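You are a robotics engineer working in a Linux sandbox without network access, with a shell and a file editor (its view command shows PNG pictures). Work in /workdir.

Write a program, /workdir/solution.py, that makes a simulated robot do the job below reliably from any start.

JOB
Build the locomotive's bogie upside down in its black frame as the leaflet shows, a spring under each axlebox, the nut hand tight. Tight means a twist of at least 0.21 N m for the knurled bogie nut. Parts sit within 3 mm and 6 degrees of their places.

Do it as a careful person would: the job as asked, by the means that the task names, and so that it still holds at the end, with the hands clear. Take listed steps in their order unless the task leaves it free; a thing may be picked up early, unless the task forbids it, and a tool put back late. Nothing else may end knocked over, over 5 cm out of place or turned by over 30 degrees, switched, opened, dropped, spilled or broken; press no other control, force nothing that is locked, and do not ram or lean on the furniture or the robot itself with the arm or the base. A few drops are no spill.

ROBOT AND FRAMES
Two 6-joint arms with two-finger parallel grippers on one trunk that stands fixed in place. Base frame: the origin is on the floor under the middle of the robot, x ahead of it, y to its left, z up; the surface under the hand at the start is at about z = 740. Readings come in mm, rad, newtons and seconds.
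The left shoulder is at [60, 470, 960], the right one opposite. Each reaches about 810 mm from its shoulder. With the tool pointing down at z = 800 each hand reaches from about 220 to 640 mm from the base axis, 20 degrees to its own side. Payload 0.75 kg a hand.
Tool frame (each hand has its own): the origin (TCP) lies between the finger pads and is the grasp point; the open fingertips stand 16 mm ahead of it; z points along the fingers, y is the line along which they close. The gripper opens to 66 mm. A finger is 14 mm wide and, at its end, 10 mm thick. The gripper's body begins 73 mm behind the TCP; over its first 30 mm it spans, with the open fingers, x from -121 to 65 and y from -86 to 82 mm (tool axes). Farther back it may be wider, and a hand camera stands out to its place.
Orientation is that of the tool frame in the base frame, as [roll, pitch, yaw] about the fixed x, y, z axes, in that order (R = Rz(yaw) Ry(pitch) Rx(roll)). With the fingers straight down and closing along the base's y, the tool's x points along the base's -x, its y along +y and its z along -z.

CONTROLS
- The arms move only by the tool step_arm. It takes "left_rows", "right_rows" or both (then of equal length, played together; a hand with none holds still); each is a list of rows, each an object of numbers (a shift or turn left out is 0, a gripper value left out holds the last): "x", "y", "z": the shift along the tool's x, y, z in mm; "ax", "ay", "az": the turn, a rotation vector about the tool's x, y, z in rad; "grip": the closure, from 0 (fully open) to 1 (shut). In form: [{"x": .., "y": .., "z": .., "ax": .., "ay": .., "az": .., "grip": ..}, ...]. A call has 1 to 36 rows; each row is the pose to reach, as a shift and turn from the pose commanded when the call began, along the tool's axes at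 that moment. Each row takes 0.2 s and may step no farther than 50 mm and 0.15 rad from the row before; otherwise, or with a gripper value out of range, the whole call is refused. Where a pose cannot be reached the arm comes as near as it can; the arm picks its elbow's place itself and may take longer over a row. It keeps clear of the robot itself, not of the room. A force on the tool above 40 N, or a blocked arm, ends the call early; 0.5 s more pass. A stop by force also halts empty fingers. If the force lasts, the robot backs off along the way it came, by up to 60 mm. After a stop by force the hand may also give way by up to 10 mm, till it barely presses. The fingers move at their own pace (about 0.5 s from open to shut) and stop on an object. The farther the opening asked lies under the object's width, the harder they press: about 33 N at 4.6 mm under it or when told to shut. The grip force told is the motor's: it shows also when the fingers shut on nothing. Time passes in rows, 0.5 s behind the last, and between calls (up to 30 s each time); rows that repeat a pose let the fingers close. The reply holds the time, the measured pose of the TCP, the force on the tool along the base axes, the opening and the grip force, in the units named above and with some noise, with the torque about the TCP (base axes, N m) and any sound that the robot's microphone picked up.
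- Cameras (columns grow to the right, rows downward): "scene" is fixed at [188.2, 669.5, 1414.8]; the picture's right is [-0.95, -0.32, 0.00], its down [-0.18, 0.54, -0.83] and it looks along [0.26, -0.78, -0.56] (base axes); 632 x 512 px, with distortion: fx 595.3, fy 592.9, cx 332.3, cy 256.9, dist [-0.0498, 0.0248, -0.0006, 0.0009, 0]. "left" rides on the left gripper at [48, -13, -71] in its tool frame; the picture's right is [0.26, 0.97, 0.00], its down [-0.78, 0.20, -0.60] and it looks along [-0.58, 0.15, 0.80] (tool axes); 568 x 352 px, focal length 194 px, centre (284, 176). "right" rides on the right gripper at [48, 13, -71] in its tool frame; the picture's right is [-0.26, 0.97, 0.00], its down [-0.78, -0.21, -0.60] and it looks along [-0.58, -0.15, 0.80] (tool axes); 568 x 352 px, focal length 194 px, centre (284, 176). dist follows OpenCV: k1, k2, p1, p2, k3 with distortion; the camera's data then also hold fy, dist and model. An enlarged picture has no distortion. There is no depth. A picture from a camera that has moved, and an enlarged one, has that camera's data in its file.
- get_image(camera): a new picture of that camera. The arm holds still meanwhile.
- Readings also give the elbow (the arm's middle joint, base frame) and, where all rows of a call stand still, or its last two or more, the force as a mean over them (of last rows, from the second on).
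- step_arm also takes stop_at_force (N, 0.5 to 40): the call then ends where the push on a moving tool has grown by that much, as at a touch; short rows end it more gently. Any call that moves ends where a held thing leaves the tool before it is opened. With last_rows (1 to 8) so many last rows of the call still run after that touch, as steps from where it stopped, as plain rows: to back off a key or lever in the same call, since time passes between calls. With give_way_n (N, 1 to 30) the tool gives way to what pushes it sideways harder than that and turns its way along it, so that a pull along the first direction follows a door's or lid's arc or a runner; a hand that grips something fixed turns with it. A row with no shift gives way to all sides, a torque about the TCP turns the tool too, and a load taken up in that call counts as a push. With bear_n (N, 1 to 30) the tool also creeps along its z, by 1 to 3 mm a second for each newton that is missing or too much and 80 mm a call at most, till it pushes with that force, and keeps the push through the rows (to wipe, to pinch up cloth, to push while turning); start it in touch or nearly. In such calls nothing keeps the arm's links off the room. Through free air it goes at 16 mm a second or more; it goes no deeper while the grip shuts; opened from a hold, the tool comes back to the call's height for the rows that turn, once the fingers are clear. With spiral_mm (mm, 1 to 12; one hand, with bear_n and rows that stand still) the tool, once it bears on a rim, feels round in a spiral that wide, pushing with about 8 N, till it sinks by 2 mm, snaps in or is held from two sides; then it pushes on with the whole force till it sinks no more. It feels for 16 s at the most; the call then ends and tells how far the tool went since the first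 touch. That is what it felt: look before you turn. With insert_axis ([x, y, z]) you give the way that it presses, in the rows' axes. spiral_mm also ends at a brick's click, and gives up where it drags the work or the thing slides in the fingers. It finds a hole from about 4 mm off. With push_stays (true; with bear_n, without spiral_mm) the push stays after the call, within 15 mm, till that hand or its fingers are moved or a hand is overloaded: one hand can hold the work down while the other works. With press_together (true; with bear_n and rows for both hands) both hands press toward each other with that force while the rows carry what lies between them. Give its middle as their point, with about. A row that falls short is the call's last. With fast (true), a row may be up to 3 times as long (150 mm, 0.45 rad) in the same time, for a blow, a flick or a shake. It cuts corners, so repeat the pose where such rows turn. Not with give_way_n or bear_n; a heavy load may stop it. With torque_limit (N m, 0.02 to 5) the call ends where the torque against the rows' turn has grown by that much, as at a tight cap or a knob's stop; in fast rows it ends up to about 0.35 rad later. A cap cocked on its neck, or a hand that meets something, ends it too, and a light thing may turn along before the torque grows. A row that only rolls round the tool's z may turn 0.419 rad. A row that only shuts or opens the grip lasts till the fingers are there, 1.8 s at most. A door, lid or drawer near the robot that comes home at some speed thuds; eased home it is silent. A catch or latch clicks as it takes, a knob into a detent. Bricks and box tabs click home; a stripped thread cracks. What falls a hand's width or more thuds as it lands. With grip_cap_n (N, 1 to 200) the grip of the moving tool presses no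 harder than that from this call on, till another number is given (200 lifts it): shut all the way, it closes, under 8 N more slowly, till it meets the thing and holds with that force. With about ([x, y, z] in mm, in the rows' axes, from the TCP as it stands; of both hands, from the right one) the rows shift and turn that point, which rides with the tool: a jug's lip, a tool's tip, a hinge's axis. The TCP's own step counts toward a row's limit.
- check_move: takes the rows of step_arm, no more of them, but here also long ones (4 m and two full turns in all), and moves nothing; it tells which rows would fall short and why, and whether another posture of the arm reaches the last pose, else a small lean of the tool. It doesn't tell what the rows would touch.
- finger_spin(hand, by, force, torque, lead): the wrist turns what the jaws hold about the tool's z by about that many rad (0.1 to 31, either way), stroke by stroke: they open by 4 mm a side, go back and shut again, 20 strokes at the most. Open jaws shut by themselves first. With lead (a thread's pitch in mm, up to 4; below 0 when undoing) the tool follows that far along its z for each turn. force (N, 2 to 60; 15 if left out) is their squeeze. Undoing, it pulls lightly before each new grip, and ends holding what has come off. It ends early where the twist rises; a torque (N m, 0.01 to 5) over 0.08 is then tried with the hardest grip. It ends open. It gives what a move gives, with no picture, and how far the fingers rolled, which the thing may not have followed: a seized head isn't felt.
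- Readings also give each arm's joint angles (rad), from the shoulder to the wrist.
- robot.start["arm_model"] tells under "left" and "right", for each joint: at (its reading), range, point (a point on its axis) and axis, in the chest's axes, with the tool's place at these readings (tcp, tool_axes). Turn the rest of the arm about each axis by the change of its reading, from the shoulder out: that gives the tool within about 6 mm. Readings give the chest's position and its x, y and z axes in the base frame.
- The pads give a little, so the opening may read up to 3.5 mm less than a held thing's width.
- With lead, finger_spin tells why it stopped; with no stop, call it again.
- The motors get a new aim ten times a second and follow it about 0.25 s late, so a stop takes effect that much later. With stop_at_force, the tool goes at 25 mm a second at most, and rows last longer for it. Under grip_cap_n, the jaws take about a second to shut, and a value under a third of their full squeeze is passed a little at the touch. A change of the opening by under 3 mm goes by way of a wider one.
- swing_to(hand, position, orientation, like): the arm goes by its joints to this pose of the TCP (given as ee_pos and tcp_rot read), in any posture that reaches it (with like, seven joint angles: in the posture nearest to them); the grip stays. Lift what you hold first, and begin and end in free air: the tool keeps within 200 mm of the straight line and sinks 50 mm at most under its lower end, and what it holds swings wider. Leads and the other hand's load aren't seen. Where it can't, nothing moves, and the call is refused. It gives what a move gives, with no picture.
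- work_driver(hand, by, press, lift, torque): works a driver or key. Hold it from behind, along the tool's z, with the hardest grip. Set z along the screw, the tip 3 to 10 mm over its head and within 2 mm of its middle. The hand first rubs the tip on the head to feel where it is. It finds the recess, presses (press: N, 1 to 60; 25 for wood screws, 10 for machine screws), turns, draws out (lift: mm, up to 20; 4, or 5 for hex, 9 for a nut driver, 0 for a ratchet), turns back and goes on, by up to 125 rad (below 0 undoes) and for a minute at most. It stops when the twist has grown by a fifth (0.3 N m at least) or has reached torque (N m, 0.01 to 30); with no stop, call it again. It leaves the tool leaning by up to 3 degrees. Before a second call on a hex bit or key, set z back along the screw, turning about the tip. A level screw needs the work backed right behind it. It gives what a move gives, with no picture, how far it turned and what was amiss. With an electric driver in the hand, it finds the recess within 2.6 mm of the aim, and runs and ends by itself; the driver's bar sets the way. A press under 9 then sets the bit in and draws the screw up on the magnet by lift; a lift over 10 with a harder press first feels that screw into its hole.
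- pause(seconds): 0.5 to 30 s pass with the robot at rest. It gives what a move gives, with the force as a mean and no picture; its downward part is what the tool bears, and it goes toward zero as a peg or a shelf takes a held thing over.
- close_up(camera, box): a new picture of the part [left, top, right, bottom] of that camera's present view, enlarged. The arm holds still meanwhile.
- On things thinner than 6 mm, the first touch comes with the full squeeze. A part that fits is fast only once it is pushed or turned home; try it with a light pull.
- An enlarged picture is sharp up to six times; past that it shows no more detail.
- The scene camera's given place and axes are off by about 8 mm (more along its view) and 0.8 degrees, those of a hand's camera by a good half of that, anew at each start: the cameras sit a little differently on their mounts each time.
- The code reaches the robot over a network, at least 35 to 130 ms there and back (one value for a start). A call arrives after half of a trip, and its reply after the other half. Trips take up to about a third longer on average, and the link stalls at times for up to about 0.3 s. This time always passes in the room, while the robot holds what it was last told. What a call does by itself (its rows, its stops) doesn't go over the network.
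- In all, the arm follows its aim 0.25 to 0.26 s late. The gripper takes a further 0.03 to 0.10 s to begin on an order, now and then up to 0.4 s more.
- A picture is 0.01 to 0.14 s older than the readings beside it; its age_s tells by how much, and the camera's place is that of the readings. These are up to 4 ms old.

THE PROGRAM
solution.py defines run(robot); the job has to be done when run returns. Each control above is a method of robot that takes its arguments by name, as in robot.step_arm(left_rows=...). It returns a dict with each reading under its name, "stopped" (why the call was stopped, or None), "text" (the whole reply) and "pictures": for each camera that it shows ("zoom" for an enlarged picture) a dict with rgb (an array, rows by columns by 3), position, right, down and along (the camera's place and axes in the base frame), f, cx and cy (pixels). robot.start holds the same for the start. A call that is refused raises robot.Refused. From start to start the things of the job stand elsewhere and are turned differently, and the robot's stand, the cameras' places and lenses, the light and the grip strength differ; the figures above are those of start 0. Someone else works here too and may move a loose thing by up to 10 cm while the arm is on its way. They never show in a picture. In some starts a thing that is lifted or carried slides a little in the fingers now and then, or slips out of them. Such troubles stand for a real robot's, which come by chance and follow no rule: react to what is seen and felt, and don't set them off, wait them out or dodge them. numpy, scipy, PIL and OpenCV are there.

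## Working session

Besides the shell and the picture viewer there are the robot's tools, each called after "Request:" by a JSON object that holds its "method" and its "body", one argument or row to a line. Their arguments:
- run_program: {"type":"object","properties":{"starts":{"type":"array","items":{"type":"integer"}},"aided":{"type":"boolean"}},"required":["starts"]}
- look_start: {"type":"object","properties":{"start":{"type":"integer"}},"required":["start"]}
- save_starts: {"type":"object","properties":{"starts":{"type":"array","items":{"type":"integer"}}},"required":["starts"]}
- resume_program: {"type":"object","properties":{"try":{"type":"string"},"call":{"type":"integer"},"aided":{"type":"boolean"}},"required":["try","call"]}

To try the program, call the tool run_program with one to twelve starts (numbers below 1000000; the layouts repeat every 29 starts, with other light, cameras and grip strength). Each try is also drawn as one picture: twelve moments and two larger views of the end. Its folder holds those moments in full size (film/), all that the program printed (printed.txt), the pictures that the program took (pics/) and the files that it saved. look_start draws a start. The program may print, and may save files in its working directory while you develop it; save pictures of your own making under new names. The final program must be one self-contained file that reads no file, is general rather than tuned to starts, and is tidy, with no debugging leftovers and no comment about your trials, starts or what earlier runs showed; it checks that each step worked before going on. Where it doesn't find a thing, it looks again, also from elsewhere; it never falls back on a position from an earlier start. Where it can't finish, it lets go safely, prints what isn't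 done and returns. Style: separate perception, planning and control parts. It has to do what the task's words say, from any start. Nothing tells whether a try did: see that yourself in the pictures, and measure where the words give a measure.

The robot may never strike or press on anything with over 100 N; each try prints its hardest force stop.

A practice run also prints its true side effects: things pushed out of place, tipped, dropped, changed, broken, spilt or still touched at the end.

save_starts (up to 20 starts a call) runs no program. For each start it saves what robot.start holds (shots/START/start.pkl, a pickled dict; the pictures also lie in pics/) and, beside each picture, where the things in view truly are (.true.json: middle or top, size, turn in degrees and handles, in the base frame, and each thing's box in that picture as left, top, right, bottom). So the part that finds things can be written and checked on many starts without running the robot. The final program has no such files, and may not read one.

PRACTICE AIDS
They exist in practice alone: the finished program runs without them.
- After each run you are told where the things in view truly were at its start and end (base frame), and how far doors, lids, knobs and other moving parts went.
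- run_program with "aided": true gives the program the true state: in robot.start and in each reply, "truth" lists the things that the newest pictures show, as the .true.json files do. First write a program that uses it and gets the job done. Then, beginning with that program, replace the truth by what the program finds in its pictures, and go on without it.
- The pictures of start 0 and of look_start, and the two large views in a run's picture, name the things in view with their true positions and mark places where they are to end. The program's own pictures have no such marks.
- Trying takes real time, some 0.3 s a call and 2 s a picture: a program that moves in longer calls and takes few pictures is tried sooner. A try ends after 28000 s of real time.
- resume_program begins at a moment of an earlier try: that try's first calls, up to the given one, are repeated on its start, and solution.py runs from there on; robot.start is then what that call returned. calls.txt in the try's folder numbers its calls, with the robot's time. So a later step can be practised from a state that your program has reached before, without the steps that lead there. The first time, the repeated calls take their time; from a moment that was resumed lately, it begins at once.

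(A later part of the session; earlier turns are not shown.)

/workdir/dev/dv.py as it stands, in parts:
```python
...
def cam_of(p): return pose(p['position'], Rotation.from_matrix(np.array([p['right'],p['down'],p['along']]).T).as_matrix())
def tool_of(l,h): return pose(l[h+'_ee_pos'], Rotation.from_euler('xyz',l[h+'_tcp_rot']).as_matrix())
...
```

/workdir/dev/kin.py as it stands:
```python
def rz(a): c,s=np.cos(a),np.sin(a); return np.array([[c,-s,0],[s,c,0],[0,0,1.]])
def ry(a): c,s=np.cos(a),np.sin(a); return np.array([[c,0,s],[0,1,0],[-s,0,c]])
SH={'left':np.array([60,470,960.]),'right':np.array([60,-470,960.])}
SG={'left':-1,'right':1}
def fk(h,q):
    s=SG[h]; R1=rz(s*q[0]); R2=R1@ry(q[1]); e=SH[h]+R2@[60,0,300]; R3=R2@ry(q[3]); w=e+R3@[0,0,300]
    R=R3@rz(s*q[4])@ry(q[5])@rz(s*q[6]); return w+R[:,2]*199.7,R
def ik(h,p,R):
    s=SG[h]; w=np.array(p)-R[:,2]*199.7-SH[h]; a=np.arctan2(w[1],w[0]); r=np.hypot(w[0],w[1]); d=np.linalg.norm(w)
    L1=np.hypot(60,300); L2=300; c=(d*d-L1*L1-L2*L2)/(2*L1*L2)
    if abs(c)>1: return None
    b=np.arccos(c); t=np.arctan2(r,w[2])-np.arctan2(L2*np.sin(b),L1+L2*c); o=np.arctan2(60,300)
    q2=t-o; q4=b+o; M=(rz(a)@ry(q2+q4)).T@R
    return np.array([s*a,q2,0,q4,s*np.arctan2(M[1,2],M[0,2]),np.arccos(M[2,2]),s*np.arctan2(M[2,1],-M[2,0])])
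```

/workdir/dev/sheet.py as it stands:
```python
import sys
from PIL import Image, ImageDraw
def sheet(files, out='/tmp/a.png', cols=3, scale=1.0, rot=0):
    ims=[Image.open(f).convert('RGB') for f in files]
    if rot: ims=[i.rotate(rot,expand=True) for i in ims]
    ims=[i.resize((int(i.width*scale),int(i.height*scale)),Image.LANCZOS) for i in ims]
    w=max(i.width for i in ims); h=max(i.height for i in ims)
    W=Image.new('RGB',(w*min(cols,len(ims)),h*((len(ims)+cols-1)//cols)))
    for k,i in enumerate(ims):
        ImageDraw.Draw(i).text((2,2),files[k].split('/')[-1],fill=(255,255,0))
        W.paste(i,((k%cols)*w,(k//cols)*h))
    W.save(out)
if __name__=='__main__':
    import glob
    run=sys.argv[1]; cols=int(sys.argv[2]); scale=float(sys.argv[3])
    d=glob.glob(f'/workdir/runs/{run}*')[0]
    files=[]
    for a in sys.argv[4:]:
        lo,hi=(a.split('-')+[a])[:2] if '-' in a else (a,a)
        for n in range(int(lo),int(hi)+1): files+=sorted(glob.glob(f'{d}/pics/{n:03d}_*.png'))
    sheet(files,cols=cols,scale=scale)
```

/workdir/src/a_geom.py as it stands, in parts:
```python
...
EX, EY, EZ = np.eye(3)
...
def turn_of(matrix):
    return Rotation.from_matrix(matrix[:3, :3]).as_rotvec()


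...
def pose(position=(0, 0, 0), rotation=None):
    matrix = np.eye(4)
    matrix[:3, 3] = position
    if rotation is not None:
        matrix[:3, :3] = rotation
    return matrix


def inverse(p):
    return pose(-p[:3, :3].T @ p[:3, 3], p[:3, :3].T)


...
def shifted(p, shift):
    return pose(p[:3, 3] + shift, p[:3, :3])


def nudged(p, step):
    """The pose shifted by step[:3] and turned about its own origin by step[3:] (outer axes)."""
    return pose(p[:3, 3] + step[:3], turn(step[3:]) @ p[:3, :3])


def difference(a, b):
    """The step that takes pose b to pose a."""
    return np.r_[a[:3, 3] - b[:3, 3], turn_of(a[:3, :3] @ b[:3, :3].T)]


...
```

View /tmp/a.png

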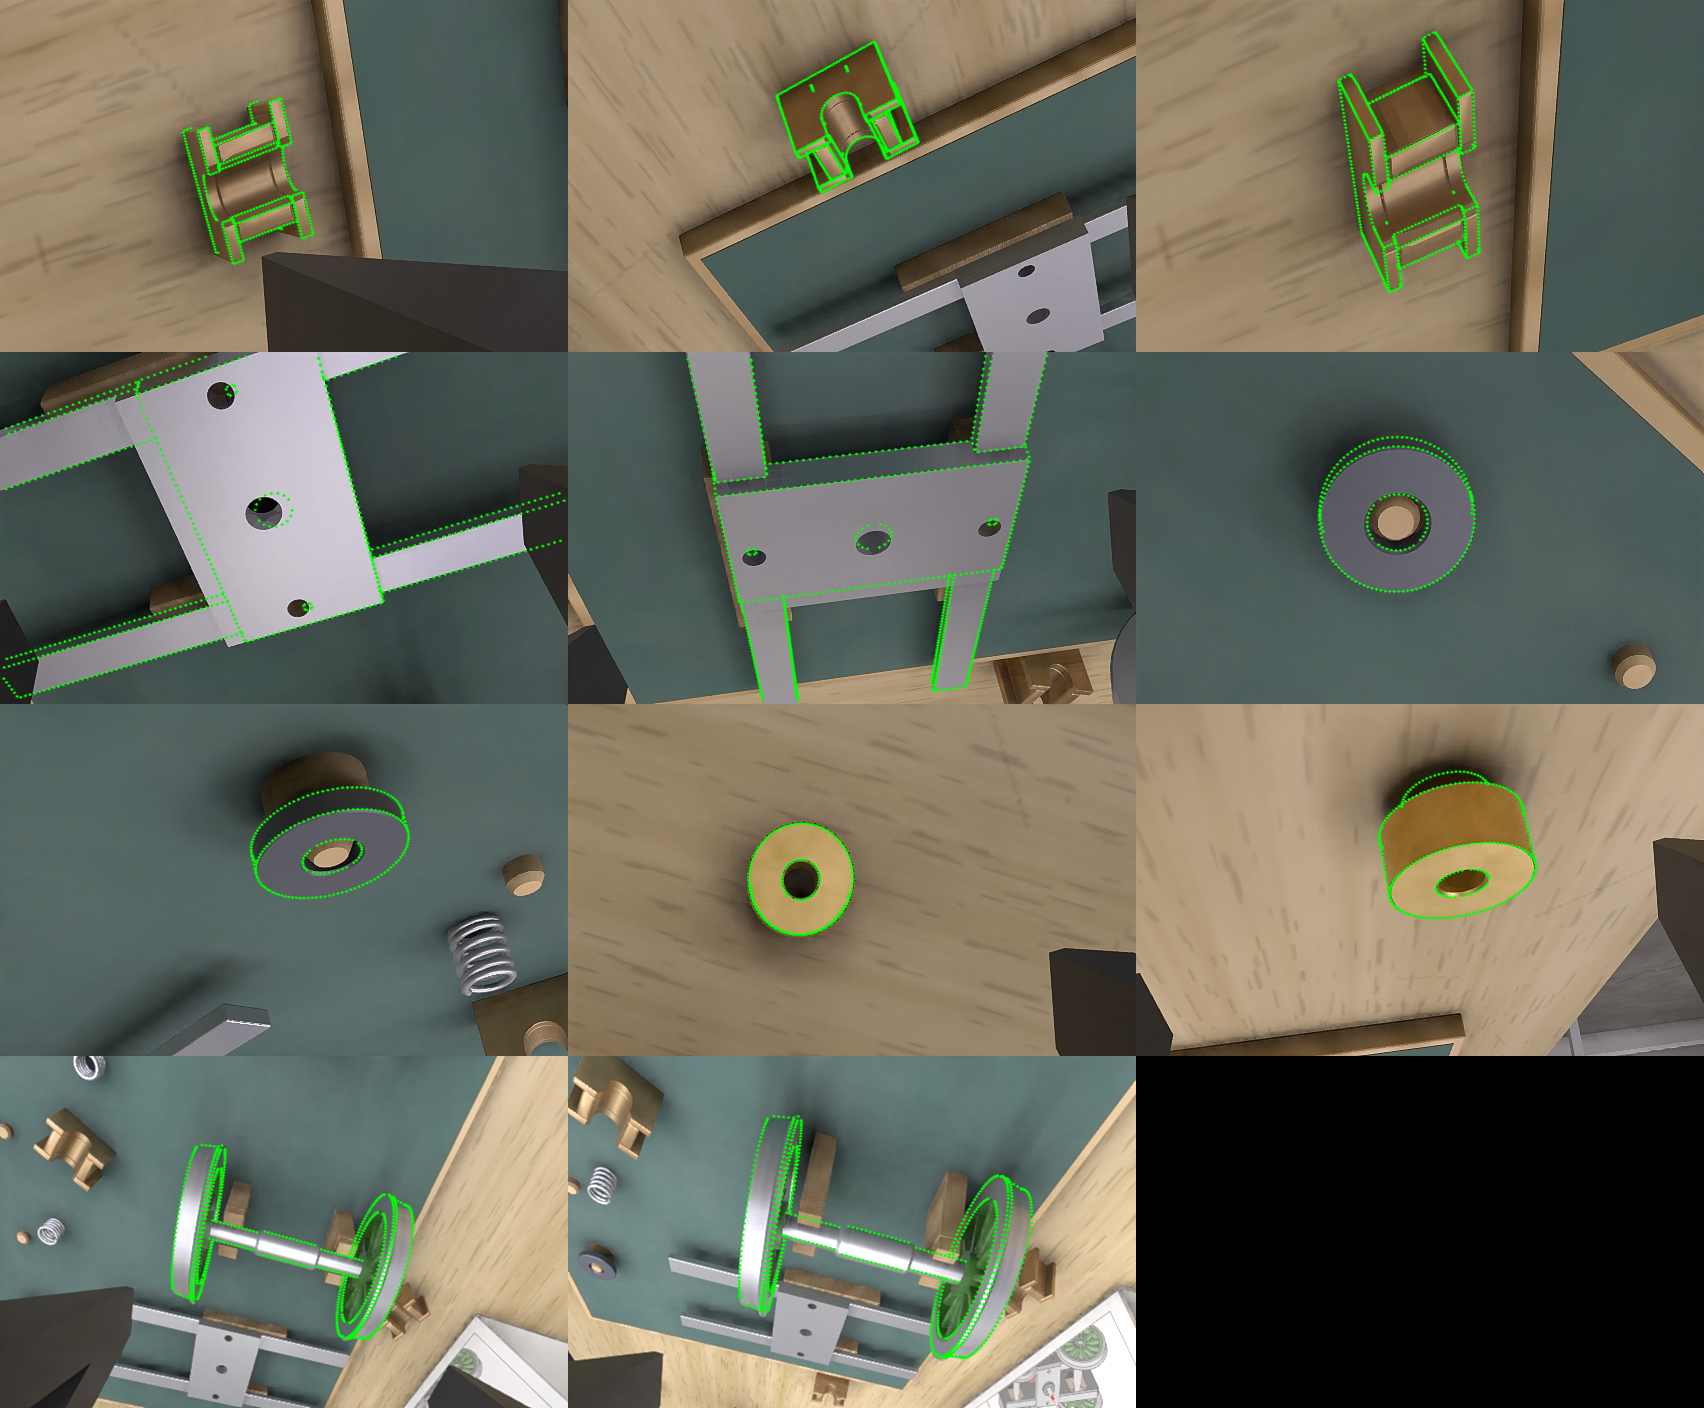

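```bash
cd /workdir; df -h . | tail -1; python3 - <<'EOF'
for f in ('src/a_geom.py','dev/dv.py'): exec(open('/workdir/'+f).read())
for s in range(0,15):
    st=pickle.load(open(f'shots/{s}/start.pkl','rb')); o=[]
    for h in ('left','right'):
        p=st['pictures'][h]; M=inverse(tool_of(st,h))@cam_of(p)
        o+= [h[0],M[:3,3],np.degrees(turn_of(M)),p['f'],p['cx'],p['cy'],p['rgb'].shape[:2], 'dist' in p]
    print(s,*o)
m=st['arm_model']['right']; print(np.array(m['point'])[1], m['range'])
EOF
python3 -c "
import glob,sys
sys.path.insert(0,'/workdir/dev')
from sheet import sheet
sheet([f'/workdir/shots/{s}/pics/000_{h}.png' for s in (2,4,5,8,9,13) for h in ('left','right')],cols=3)"
```

```text
/dev/vda        252G  1.7G   80G   3% /
0 l [ 48.16 -12.45 -70.67] [-31.16 -23.86  72.47] 194.5 284.0 176.0 (352, 568) False r [ 47.07  12.61 -71.77] [-25.58 -33.29 100.8 ] 194.5 284.0 176.0 (352, 568) False
1 l [ 47.83 -11.99 -70.69] [-31.08 -24.05  72.45] 194.5 284.0 176.0 (352, 568) False r [ 47.73  11.99 -71.72] [-25.68 -33.46 100.73] 194.5 284.0 176.0 (352, 568) False
2 l [ 48.33 -11.88 -70.53] [-31.18 -24.1   72.45] 194.5 284.0 176.0 (352, 568) False r [ 47.34  13.06 -72.15] [-25.81 -33.41 100.79] 194.5 284.0 176.0 (352, 568) False
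3 l [ 48.26 -12.87 -70.63] [-31.12 -23.99  72.56] 194.5 284.0 176.0 (352, 568) False r [ 47.99  13.12 -71.78] [-25.7  -33.43 100.9 ] 194.5 284.0 176.0 (352, 568) False
4 l [ 48.23 -13.01 -70.46] [-31.3  -24.07  72.49] 194.5 284.0 176.0 (352, 568) False r [ 48.17  13.45 -71.97] [-25.76 -33.43 100.83] 194.5 284.0 176.0 (352, 568) False
5 l [ 48.25 -13.27 -70.48] [-31.18 -23.94  72.43] 194.5 284.0 176.0 (352, 568) False r [ 48.4   13.23 -71.73] [-25.63 -33.25 100.88] 194.5 284.0 176.0 (352, 568) False
6 l [ 48.06 -12.14 -70.91] [-31.07 -23.95  72.5 ] 194.5 284.0 176.0 (352, 568) False r [ 47.3   12.16 -71.84] [-25.69 -33.35 100.85] 194.5 284.0 176.0 (352, 568) False
7 l [ 48.09 -12.98 -70.64] [-31.19 -23.96  72.39] 194.5 284.0 176.0 (352, 568) False r [ 48.54  13.11 -71.81] [-25.75 -33.33 100.79] 194.5 284.0 176.0 (352, 568) False
8 l [ 48.59 -12.71 -70.64] [-31.12 -24.08  72.32] 194.5 284.0 176.0 (352, 568) False r [ 47.97  13.25 -71.59] [-25.64 -33.48 100.71] 194.5 284.0 176.0 (352, 568) False
9 l [ 47.65 -12.48 -70.23] [-31.2  -24.04  72.41] 194.5 284.0 176.0 (352, 568) False r [ 47.78  12.26 -71.68] [-25.71 -33.38 100.77] 194.5 284.0 176.0 (352, 568) False
10 l [ 47.29 -13.01 -70.56] [-31.06 -23.98  72.37] 194.5 284.0 176.0 (352, 568) False r [ 48.54  12.16 -71.63] [-25.63 -33.38 100.72] 194.5 284.0 176.0 (352, 568) False
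11 l [ 47.99 -12.18 -70.43] [-31.01 -24.03  72.37] 194.5 284.0 176.0 (352, 568) False r [ 47.45  12.3  -71.64] [-25.66 -33.48 100.71] 194.5 284.0 176.0 (352, 568) False
12 l [ 47.93 -13.41 -70.61] [-31.2  -24.01  72.46] 194.5 284.0 176.0 (352, 568) False r [ 48.77  13.31 -71.76] [-25.69 -33.35 100.9 ] 194.5 284.0 176.0 (352, 568) False
13 l [ 48.3  -13.11 -70.36] [-31.16 -23.98  72.31] 194.5 284.0 176.0 (352, 568) False r [ 48.01  13.45 -71.89] [-25.62 -33.43 100.79] 194.5 284.0 176.0 (352, 568) False
14 l [ 48.37 -12.82 -70.64] [-31.15 -23.89  72.54] 194.5 284.0 176.0 (352, 568) False r [ 48.29  13.04 -71.42] [-25.62 -33.37 100.83] 194.5 284.0 176.0 (352, 568) False
[  60. -470.    0.] [[-3.05433, 3.05433], [-1.81514, 1.22173], [0.0, 0.0], [0.03491, 3.10669], [-3.05433, 3.05433], [-1.8326, 2.19911], [-3.05433, 3.05433]]
```

View /tmp/a.png

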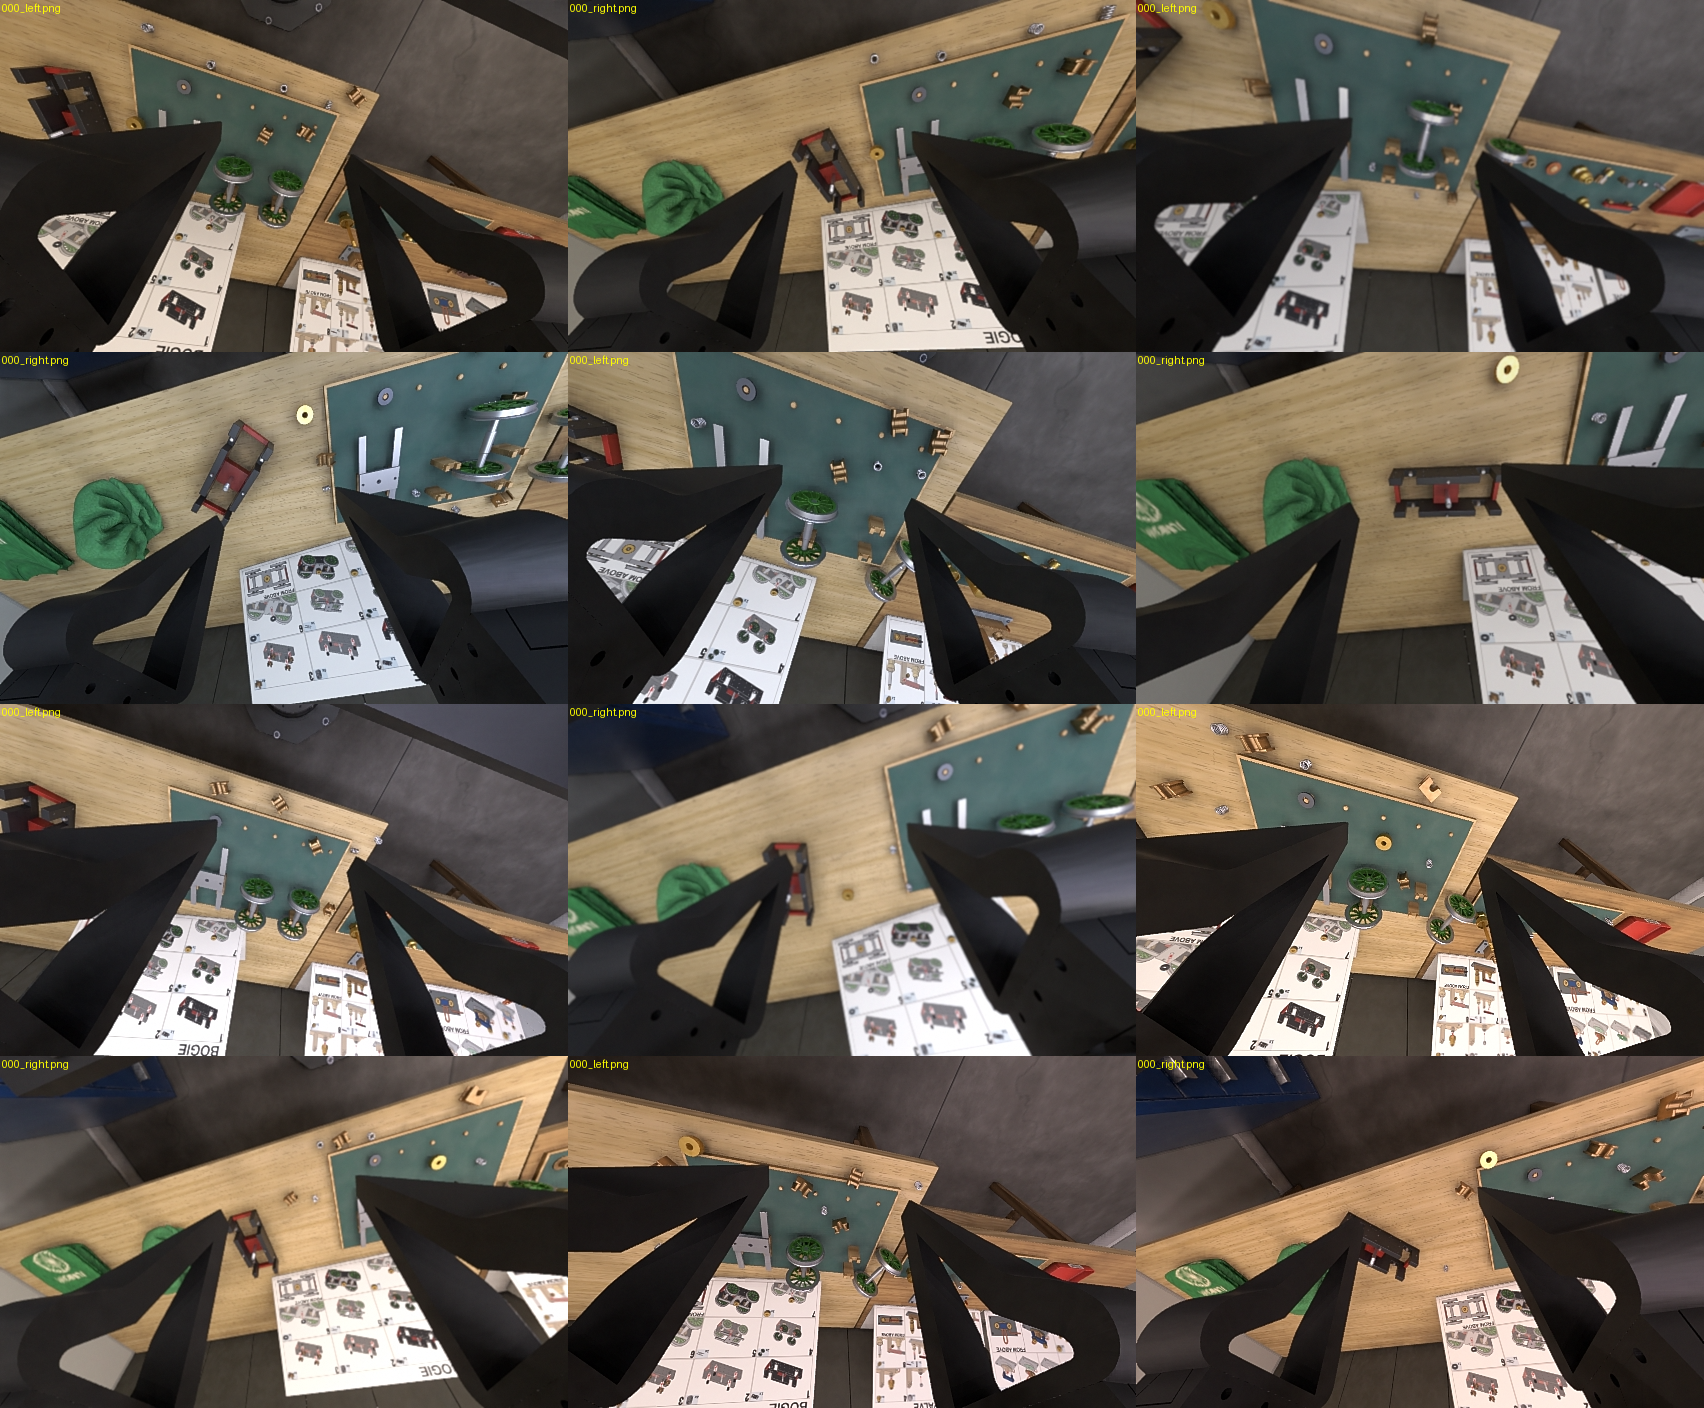

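```bash
cd /workdir; python3 - <<'EOF'
for f in ('src/a_geom.py','dev/dv.py','dev/kin.py'): exec(open('/workdir/'+f).read())
out=pickle.load(open('/tmp/cal.pkl','rb'))
J=[0,1,3,4,5,6]
for run in out:
    res=out[run][1]
    for tag in ('big','j'):
        rs=[r for r in res if r['tag'].startswith(tag)]
        Ms=[inverse(r['tool'])@r['cam'] for r in rs]; M=nudged(Ms[0],np.mean([difference(m,Ms[0]) for m in Ms],0))
        D=np.array([difference(m,M) for m in Ms])*[1,1,1,1e3,1e3,1e3]
        dq=np.array([ik('right',*(lambda T:(T[:3,3],T[:3,:3]))(r['cam']@inverse(M)))-ik('right',r['tool'][:3,3],r['tool'][:3,:3]) for r in rs])[:,J]*1e3
        dj=np.array([np.array(r['q'])-ik('right',r['tool'][:3,3],r['tool'][:3,:3]) for r in rs])[:,J]*1e3
        dc=np.array([np.array(r['q'])-ik('right',*(lambda T:(T[:3,3],T[:3,:3]))(r['cam']@inverse(M))) for r in rs])[:,J]*1e3
        print(run,tag,M[:3,3],'std',D.std(0),'q cam-tool',dq.std(0),'q joint-tool',dj.std(0),'joint-cam',dc.std(0))
    rs=[r for r in res if r['tag'].startswith('j')]
    print(np.array([(inverse(r['tool'])@r['cam'])[:3,3] for r in rs[:14]]).T)
    print(np.array([r['q'] for r in rs[8:40]])[:,[0]].T*1000)
EOF
```

```text
006_start0 big [ 48.17  12.49 -71.84] std [0.58 0.48 0.29 1.52 1.27 2.11] q cam-tool [0.97 1.2  2.31 1.67 2.07 2.85] q joint-tool [0.7  0.97 1.23 1.12 1.2  1.25] joint-cam [1.02 1.27 2.02 1.55 2.19 2.58]
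006_start0 j [ 47.41  12.95 -71.81] std [0.16 0.2  0.17 0.55 0.57 0.5 ] q cam-tool [0.45 0.71 1.15 0.59 1.03 0.76] q joint-tool [0.56 0.82 1.04 0.84 1.14 0.97] joint-cam [0.49 0.65 0.79 0.6  0.74 0.49]
[[ 47.39  47.41  47.29  47.31  47.58  47.18  47.55  47.42  47.37  47.68  47.59  47.13  47.39  47.43]
 [ 12.9   12.91  13.06  12.76  13.09  13.01  12.98  12.99  13.12  12.5   12.52  12.79  13.24  13.01]
 [-71.91 -71.72 -71.92 -71.81 -71.66 -71.86 -72.05 -71.85 -71.91 -71.64 -71.74 -71.9  -71.6  -71.77]]
[[298. 297. 298. 298. 298. 298. 298. 298. 298. 298. 298. 298. 298. 298. 298. 298. 298. 298. 298. 298. 298. 298. 298. 300. 300. 300. 300. 300. 300. 300. 300. 300.]]
006_start1 big [ 48.43  12.5  -71.98] std [0.68 0.49 0.3  1.22 1.48 1.2 ] q cam-tool [0.85 1.26 2.46 1.27 1.83 1.56] q joint-tool [0.68 0.94 1.3  1.13 1.24 0.92] joint-cam [0.92 1.2  2.   1.74 1.6  1.62]
006_start1 j [ 47.77  13.47 -72.05] std [0.18 0.17 0.14 0.56 0.57 0.6 ] q cam-tool [0.44 0.75 1.23 0.63 0.94 0.91] q joint-tool [0.69 0.94 1.02 0.79 0.92 1.07] joint-cam [0.56 0.73 1.   0.42 0.66 0.56]
[[ 47.97  48.1   47.96  47.59  47.77  47.78  48.    48.03  47.7   47.44  47.38  47.91  47.82  47.59]
 [ 13.55  13.29  13.22  13.36  13.2   13.52  13.52  13.45  13.38  13.43  13.28  13.43  13.32  13.19]
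 [-72.03 -71.81 -71.82 -71.97 -72.02 -71.97 -72.17 -72.33 -72.02 -72.04 -71.97 -71.98 -72.2  -72.12]]
[[318. 319. 319. 319. 319. 319. 319. 319. 319. 319. 319. 319. 319. 319. 319. 319. 319. 319. 319. 319. 319. 319. 319. 319. 319. 319. 319. 319. 319. 319. 319. 319.]]
```

```bash
cd /workdir; python3 - <<'EOF'
for f in ('src/a_geom.py','dev/dv.py','dev/kin.py'): exec(open('/workdir/'+f).read())
out=pickle.load(open('/tmp/cal.pkl','rb'))
J=[0,1,3,4,5,6]
def levers(q):
    R1=rz(q[0]); R2=R1@ry(q[1]); e=R2@[60,0,300]; R3=R2@ry(q[3]); w=e+R3@[0,0,300]; R4=R3@rz(q[4]); R=R4@ry(q[5])@rz(q[6])
    axes=[EZ,R1[:,1],R1[:,1],R3[:,2],R4[:,1],R[:,2]]; pts=[0*EZ,0*EZ,e,w,w,w]
    masses=[(e*0.7,0.9,1),(e+(w-e)*0.55,0.75,2),(w+R@[-12,0,70],0.9,5)]
    return np.array([sum(mm*np.cross(c-p,-EZ)@a for c,mm,k in masses if k>=j)*9.81e-3 for j,(a,p) in enumerate(zip(axes,pts))])
for run,(T0,res) in out.items():
    res=[r for r in res if r['tag']=='big']
    mounts=[inverse(r['tool'])@r['cam'] for r in res]; M=mounts[0]
    M=nudged(M,np.mean([difference(m,M) for m in mounts],0))
    for src in ('cam','tool'):
      for name,use in (('offsets',(0,0)),('+base',(0,1)),('+flex+base',(1,1))):
        Q=[ik('right',*(lambda T:(T[:3,3],T[:3,:3]))(r['cam']@inverse(M) if src=='cam' else r['tool'])) for r in res]; LV=[levers(q) for q in Q]
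        W=[np.linalg.cholesky(np.linalg.inv(np.linalg.inv(r['info'])*4+np.diag([0.2,0.2,0.2,7e-4,7e-4,7e-4])**2)).T for r in res]
        def resid(x,raw=False):
            o=[]
            for r,q,lv,w in zip(res,Q,LV,W):
                qq=q.copy(); qq[J]+=x[:6]+use[0]*x[6:12]*lv
                obj=pose(*fk('right',qq))@nudged(M,x[12:18])@inverse(r['cam'])@r['obj']
                d=difference(shifted(obj,use[1]*x[21:24]),nudged(T0,np.r_[x[18:20],0,0,0,x[20]]))
                o.append(d*[1,1,1,57.3,57.3,57.3] if raw else w@d)
            o=np.array(o)
            if raw: return o
            return np.r_[o.ravel(),x[:6]/0.05,x[6:12]/0.01,x[12:15]/5,x[15:18]/0.01,x[18:20]/0.3,x[20]/0.005,x[21:24]/5]
        s=least_squares(resid,np.zeros(24),x_scale='jac',loss='soft_l1'); x=s.x; o=resid(x,True)
        print(run[-1],src,name,'cost %.0f'%s.cost,'rms',o.std(0),'off',np.degrees(x[:6]),'flex',1000*x[7:9],'mount',x[12:15]+M[:3,3],np.degrees(x[15:18]),'base',x[21:24])
EOF
```

```text
0 cam offsets cost 59 rms [0.19 0.38 0.36 0.24 0.15 0.08] off [-1.    0.2  -0.22  2.6   0.08  1.  ] flex [-0. -0.] mount [ 47.73  13.02 -74.16] [-0.22 -0.44  0.03] base [0. 0. 0.]
0 cam +base cost 46 rms [0.21 0.38 0.34 0.25 0.15 0.07] off [-1.01  0.01 -0.28  2.61  0.23  1.08] flex [-0. -0.] mount [ 47.71  13.04 -74.57] [-0.24 -0.44  0.03] base [-1.59 -0.01 -2.27]
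0 cam +flex+base cost 44 rms [0.21 0.38 0.35 0.25 0.15 0.06] off [-1.03  0.05 -0.18  2.63  0.24  1.06] flex [-0.11 -0.54] mount [ 47.75  13.05 -74.83] [-0.23 -0.44  0.03] base [-1.56  0.07 -2.64]
0 tool offsets cost 56 rms [0.27 0.32 0.32 0.22 0.17 0.08] off [-0.97 -0.04 -0.03  2.58  0.06  1.08] flex [-0.  0.] mount [ 47.74  13.14 -73.17] [-0.26 -0.47  0.03] base [0. 0. 0.]
0 tool +base cost 56 rms [0.27 0.33 0.32 0.22 0.17 0.08] off [-0.99 -0.08 -0.05  2.58  0.09  1.09] flex [-0.  0.] mount [ 47.74  13.14 -73.23] [-0.26 -0.47  0.03] base [-0.26  0.12 -0.43]
0 tool +flex+base cost 52 rms [0.25 0.31 0.34 0.21 0.15 0.08] off [-1.01 -0.11 -0.17  2.58  0.09  1.07] flex [-0.03  0.79] mount [ 48.01  13.24 -75.01] [-0.23 -0.46  0.03] base [-0.18  0.42 -2.52]
1 cam offsets cost 90 rms [0.31 0.3  0.52 0.21 0.28 0.09] off [ 1.62  0.34 -0.29 -4.03 -2.75 -1.67] flex [ 0. -0.] mount [ 45.31   8.77 -73.61] [-0.48  0.35 -0.03] base [0. 0. 0.]
1 cam +base cost 55 rms [0.31 0.28 0.51 0.21 0.28 0.09] off [ 1.33  0.27 -0.35 -4.04 -2.68 -1.67] flex [-0. -0.] mount [ 45.31   8.72 -73.74] [-0.49  0.35 -0.03] base [-11.73   2.39  -1.03]
1 cam +flex+base cost 52 rms [0.32 0.27 0.52 0.2  0.27 0.08] off [ 1.3   0.4  -0.1  -4.   -2.69 -1.71] flex [-0.17 -1.3 ] mount [ 45.16   8.64 -72.73] [-0.49  0.35 -0.03] base [-11.85   2.48   0.3 ]
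1 tool offsets cost 124 rms [0.46 0.58 0.58 0.2  0.29 0.12] off [ 1.56  0.08 -0.24 -4.06 -2.65 -1.56] flex [0. 0.] mount [ 44.74   8.8  -71.66] [-0.54  0.35 -0.03] base [0. 0. 0.]
1 tool +base cost 91 rms [0.46 0.58 0.57 0.2  0.29 0.12] off [ 1.39  0.14 -0.22 -4.07 -2.73 -1.58] flex [-0.  0.] mount [ 44.71   8.73 -71.44] [-0.55  0.36 -0.03] base [-10.79   1.35   0.95]
1 tool +flex+base cost 89 rms [0.47 0.58 0.59 0.2  0.29 0.12] off [ 1.38  0.16 -0.31 -4.05 -2.74 -1.6 ] flex [-0.08  0.61] mount [ 44.72   8.75 -71.66] [-0.53  0.37 -0.03] base [-10.56   1.46   0.7 ]
```

```bash
cd /workdir; ls; ls dev src runs; wc -l src/* dev/*
```

```text
dev
pics
runs
shots
solution.py
src
start0
dev:
dv.py
exp_base.py
kin.py
m_frame.py
m_parts.py
sheet.py

runs:
002_start0
003_start0
004_start0
005_start0
006_start0
006_start1
007_start0

src:
a_geom.py
c_vision.py
  207 src/a_geom.py
  172 src/c_vision.py
   58 dev/dv.py
   46 dev/exp_base.py
   14 dev/kin.py
   22 dev/m_frame.py
   39 dev/m_parts.py
   21 dev/sheet.py
  579 total
```

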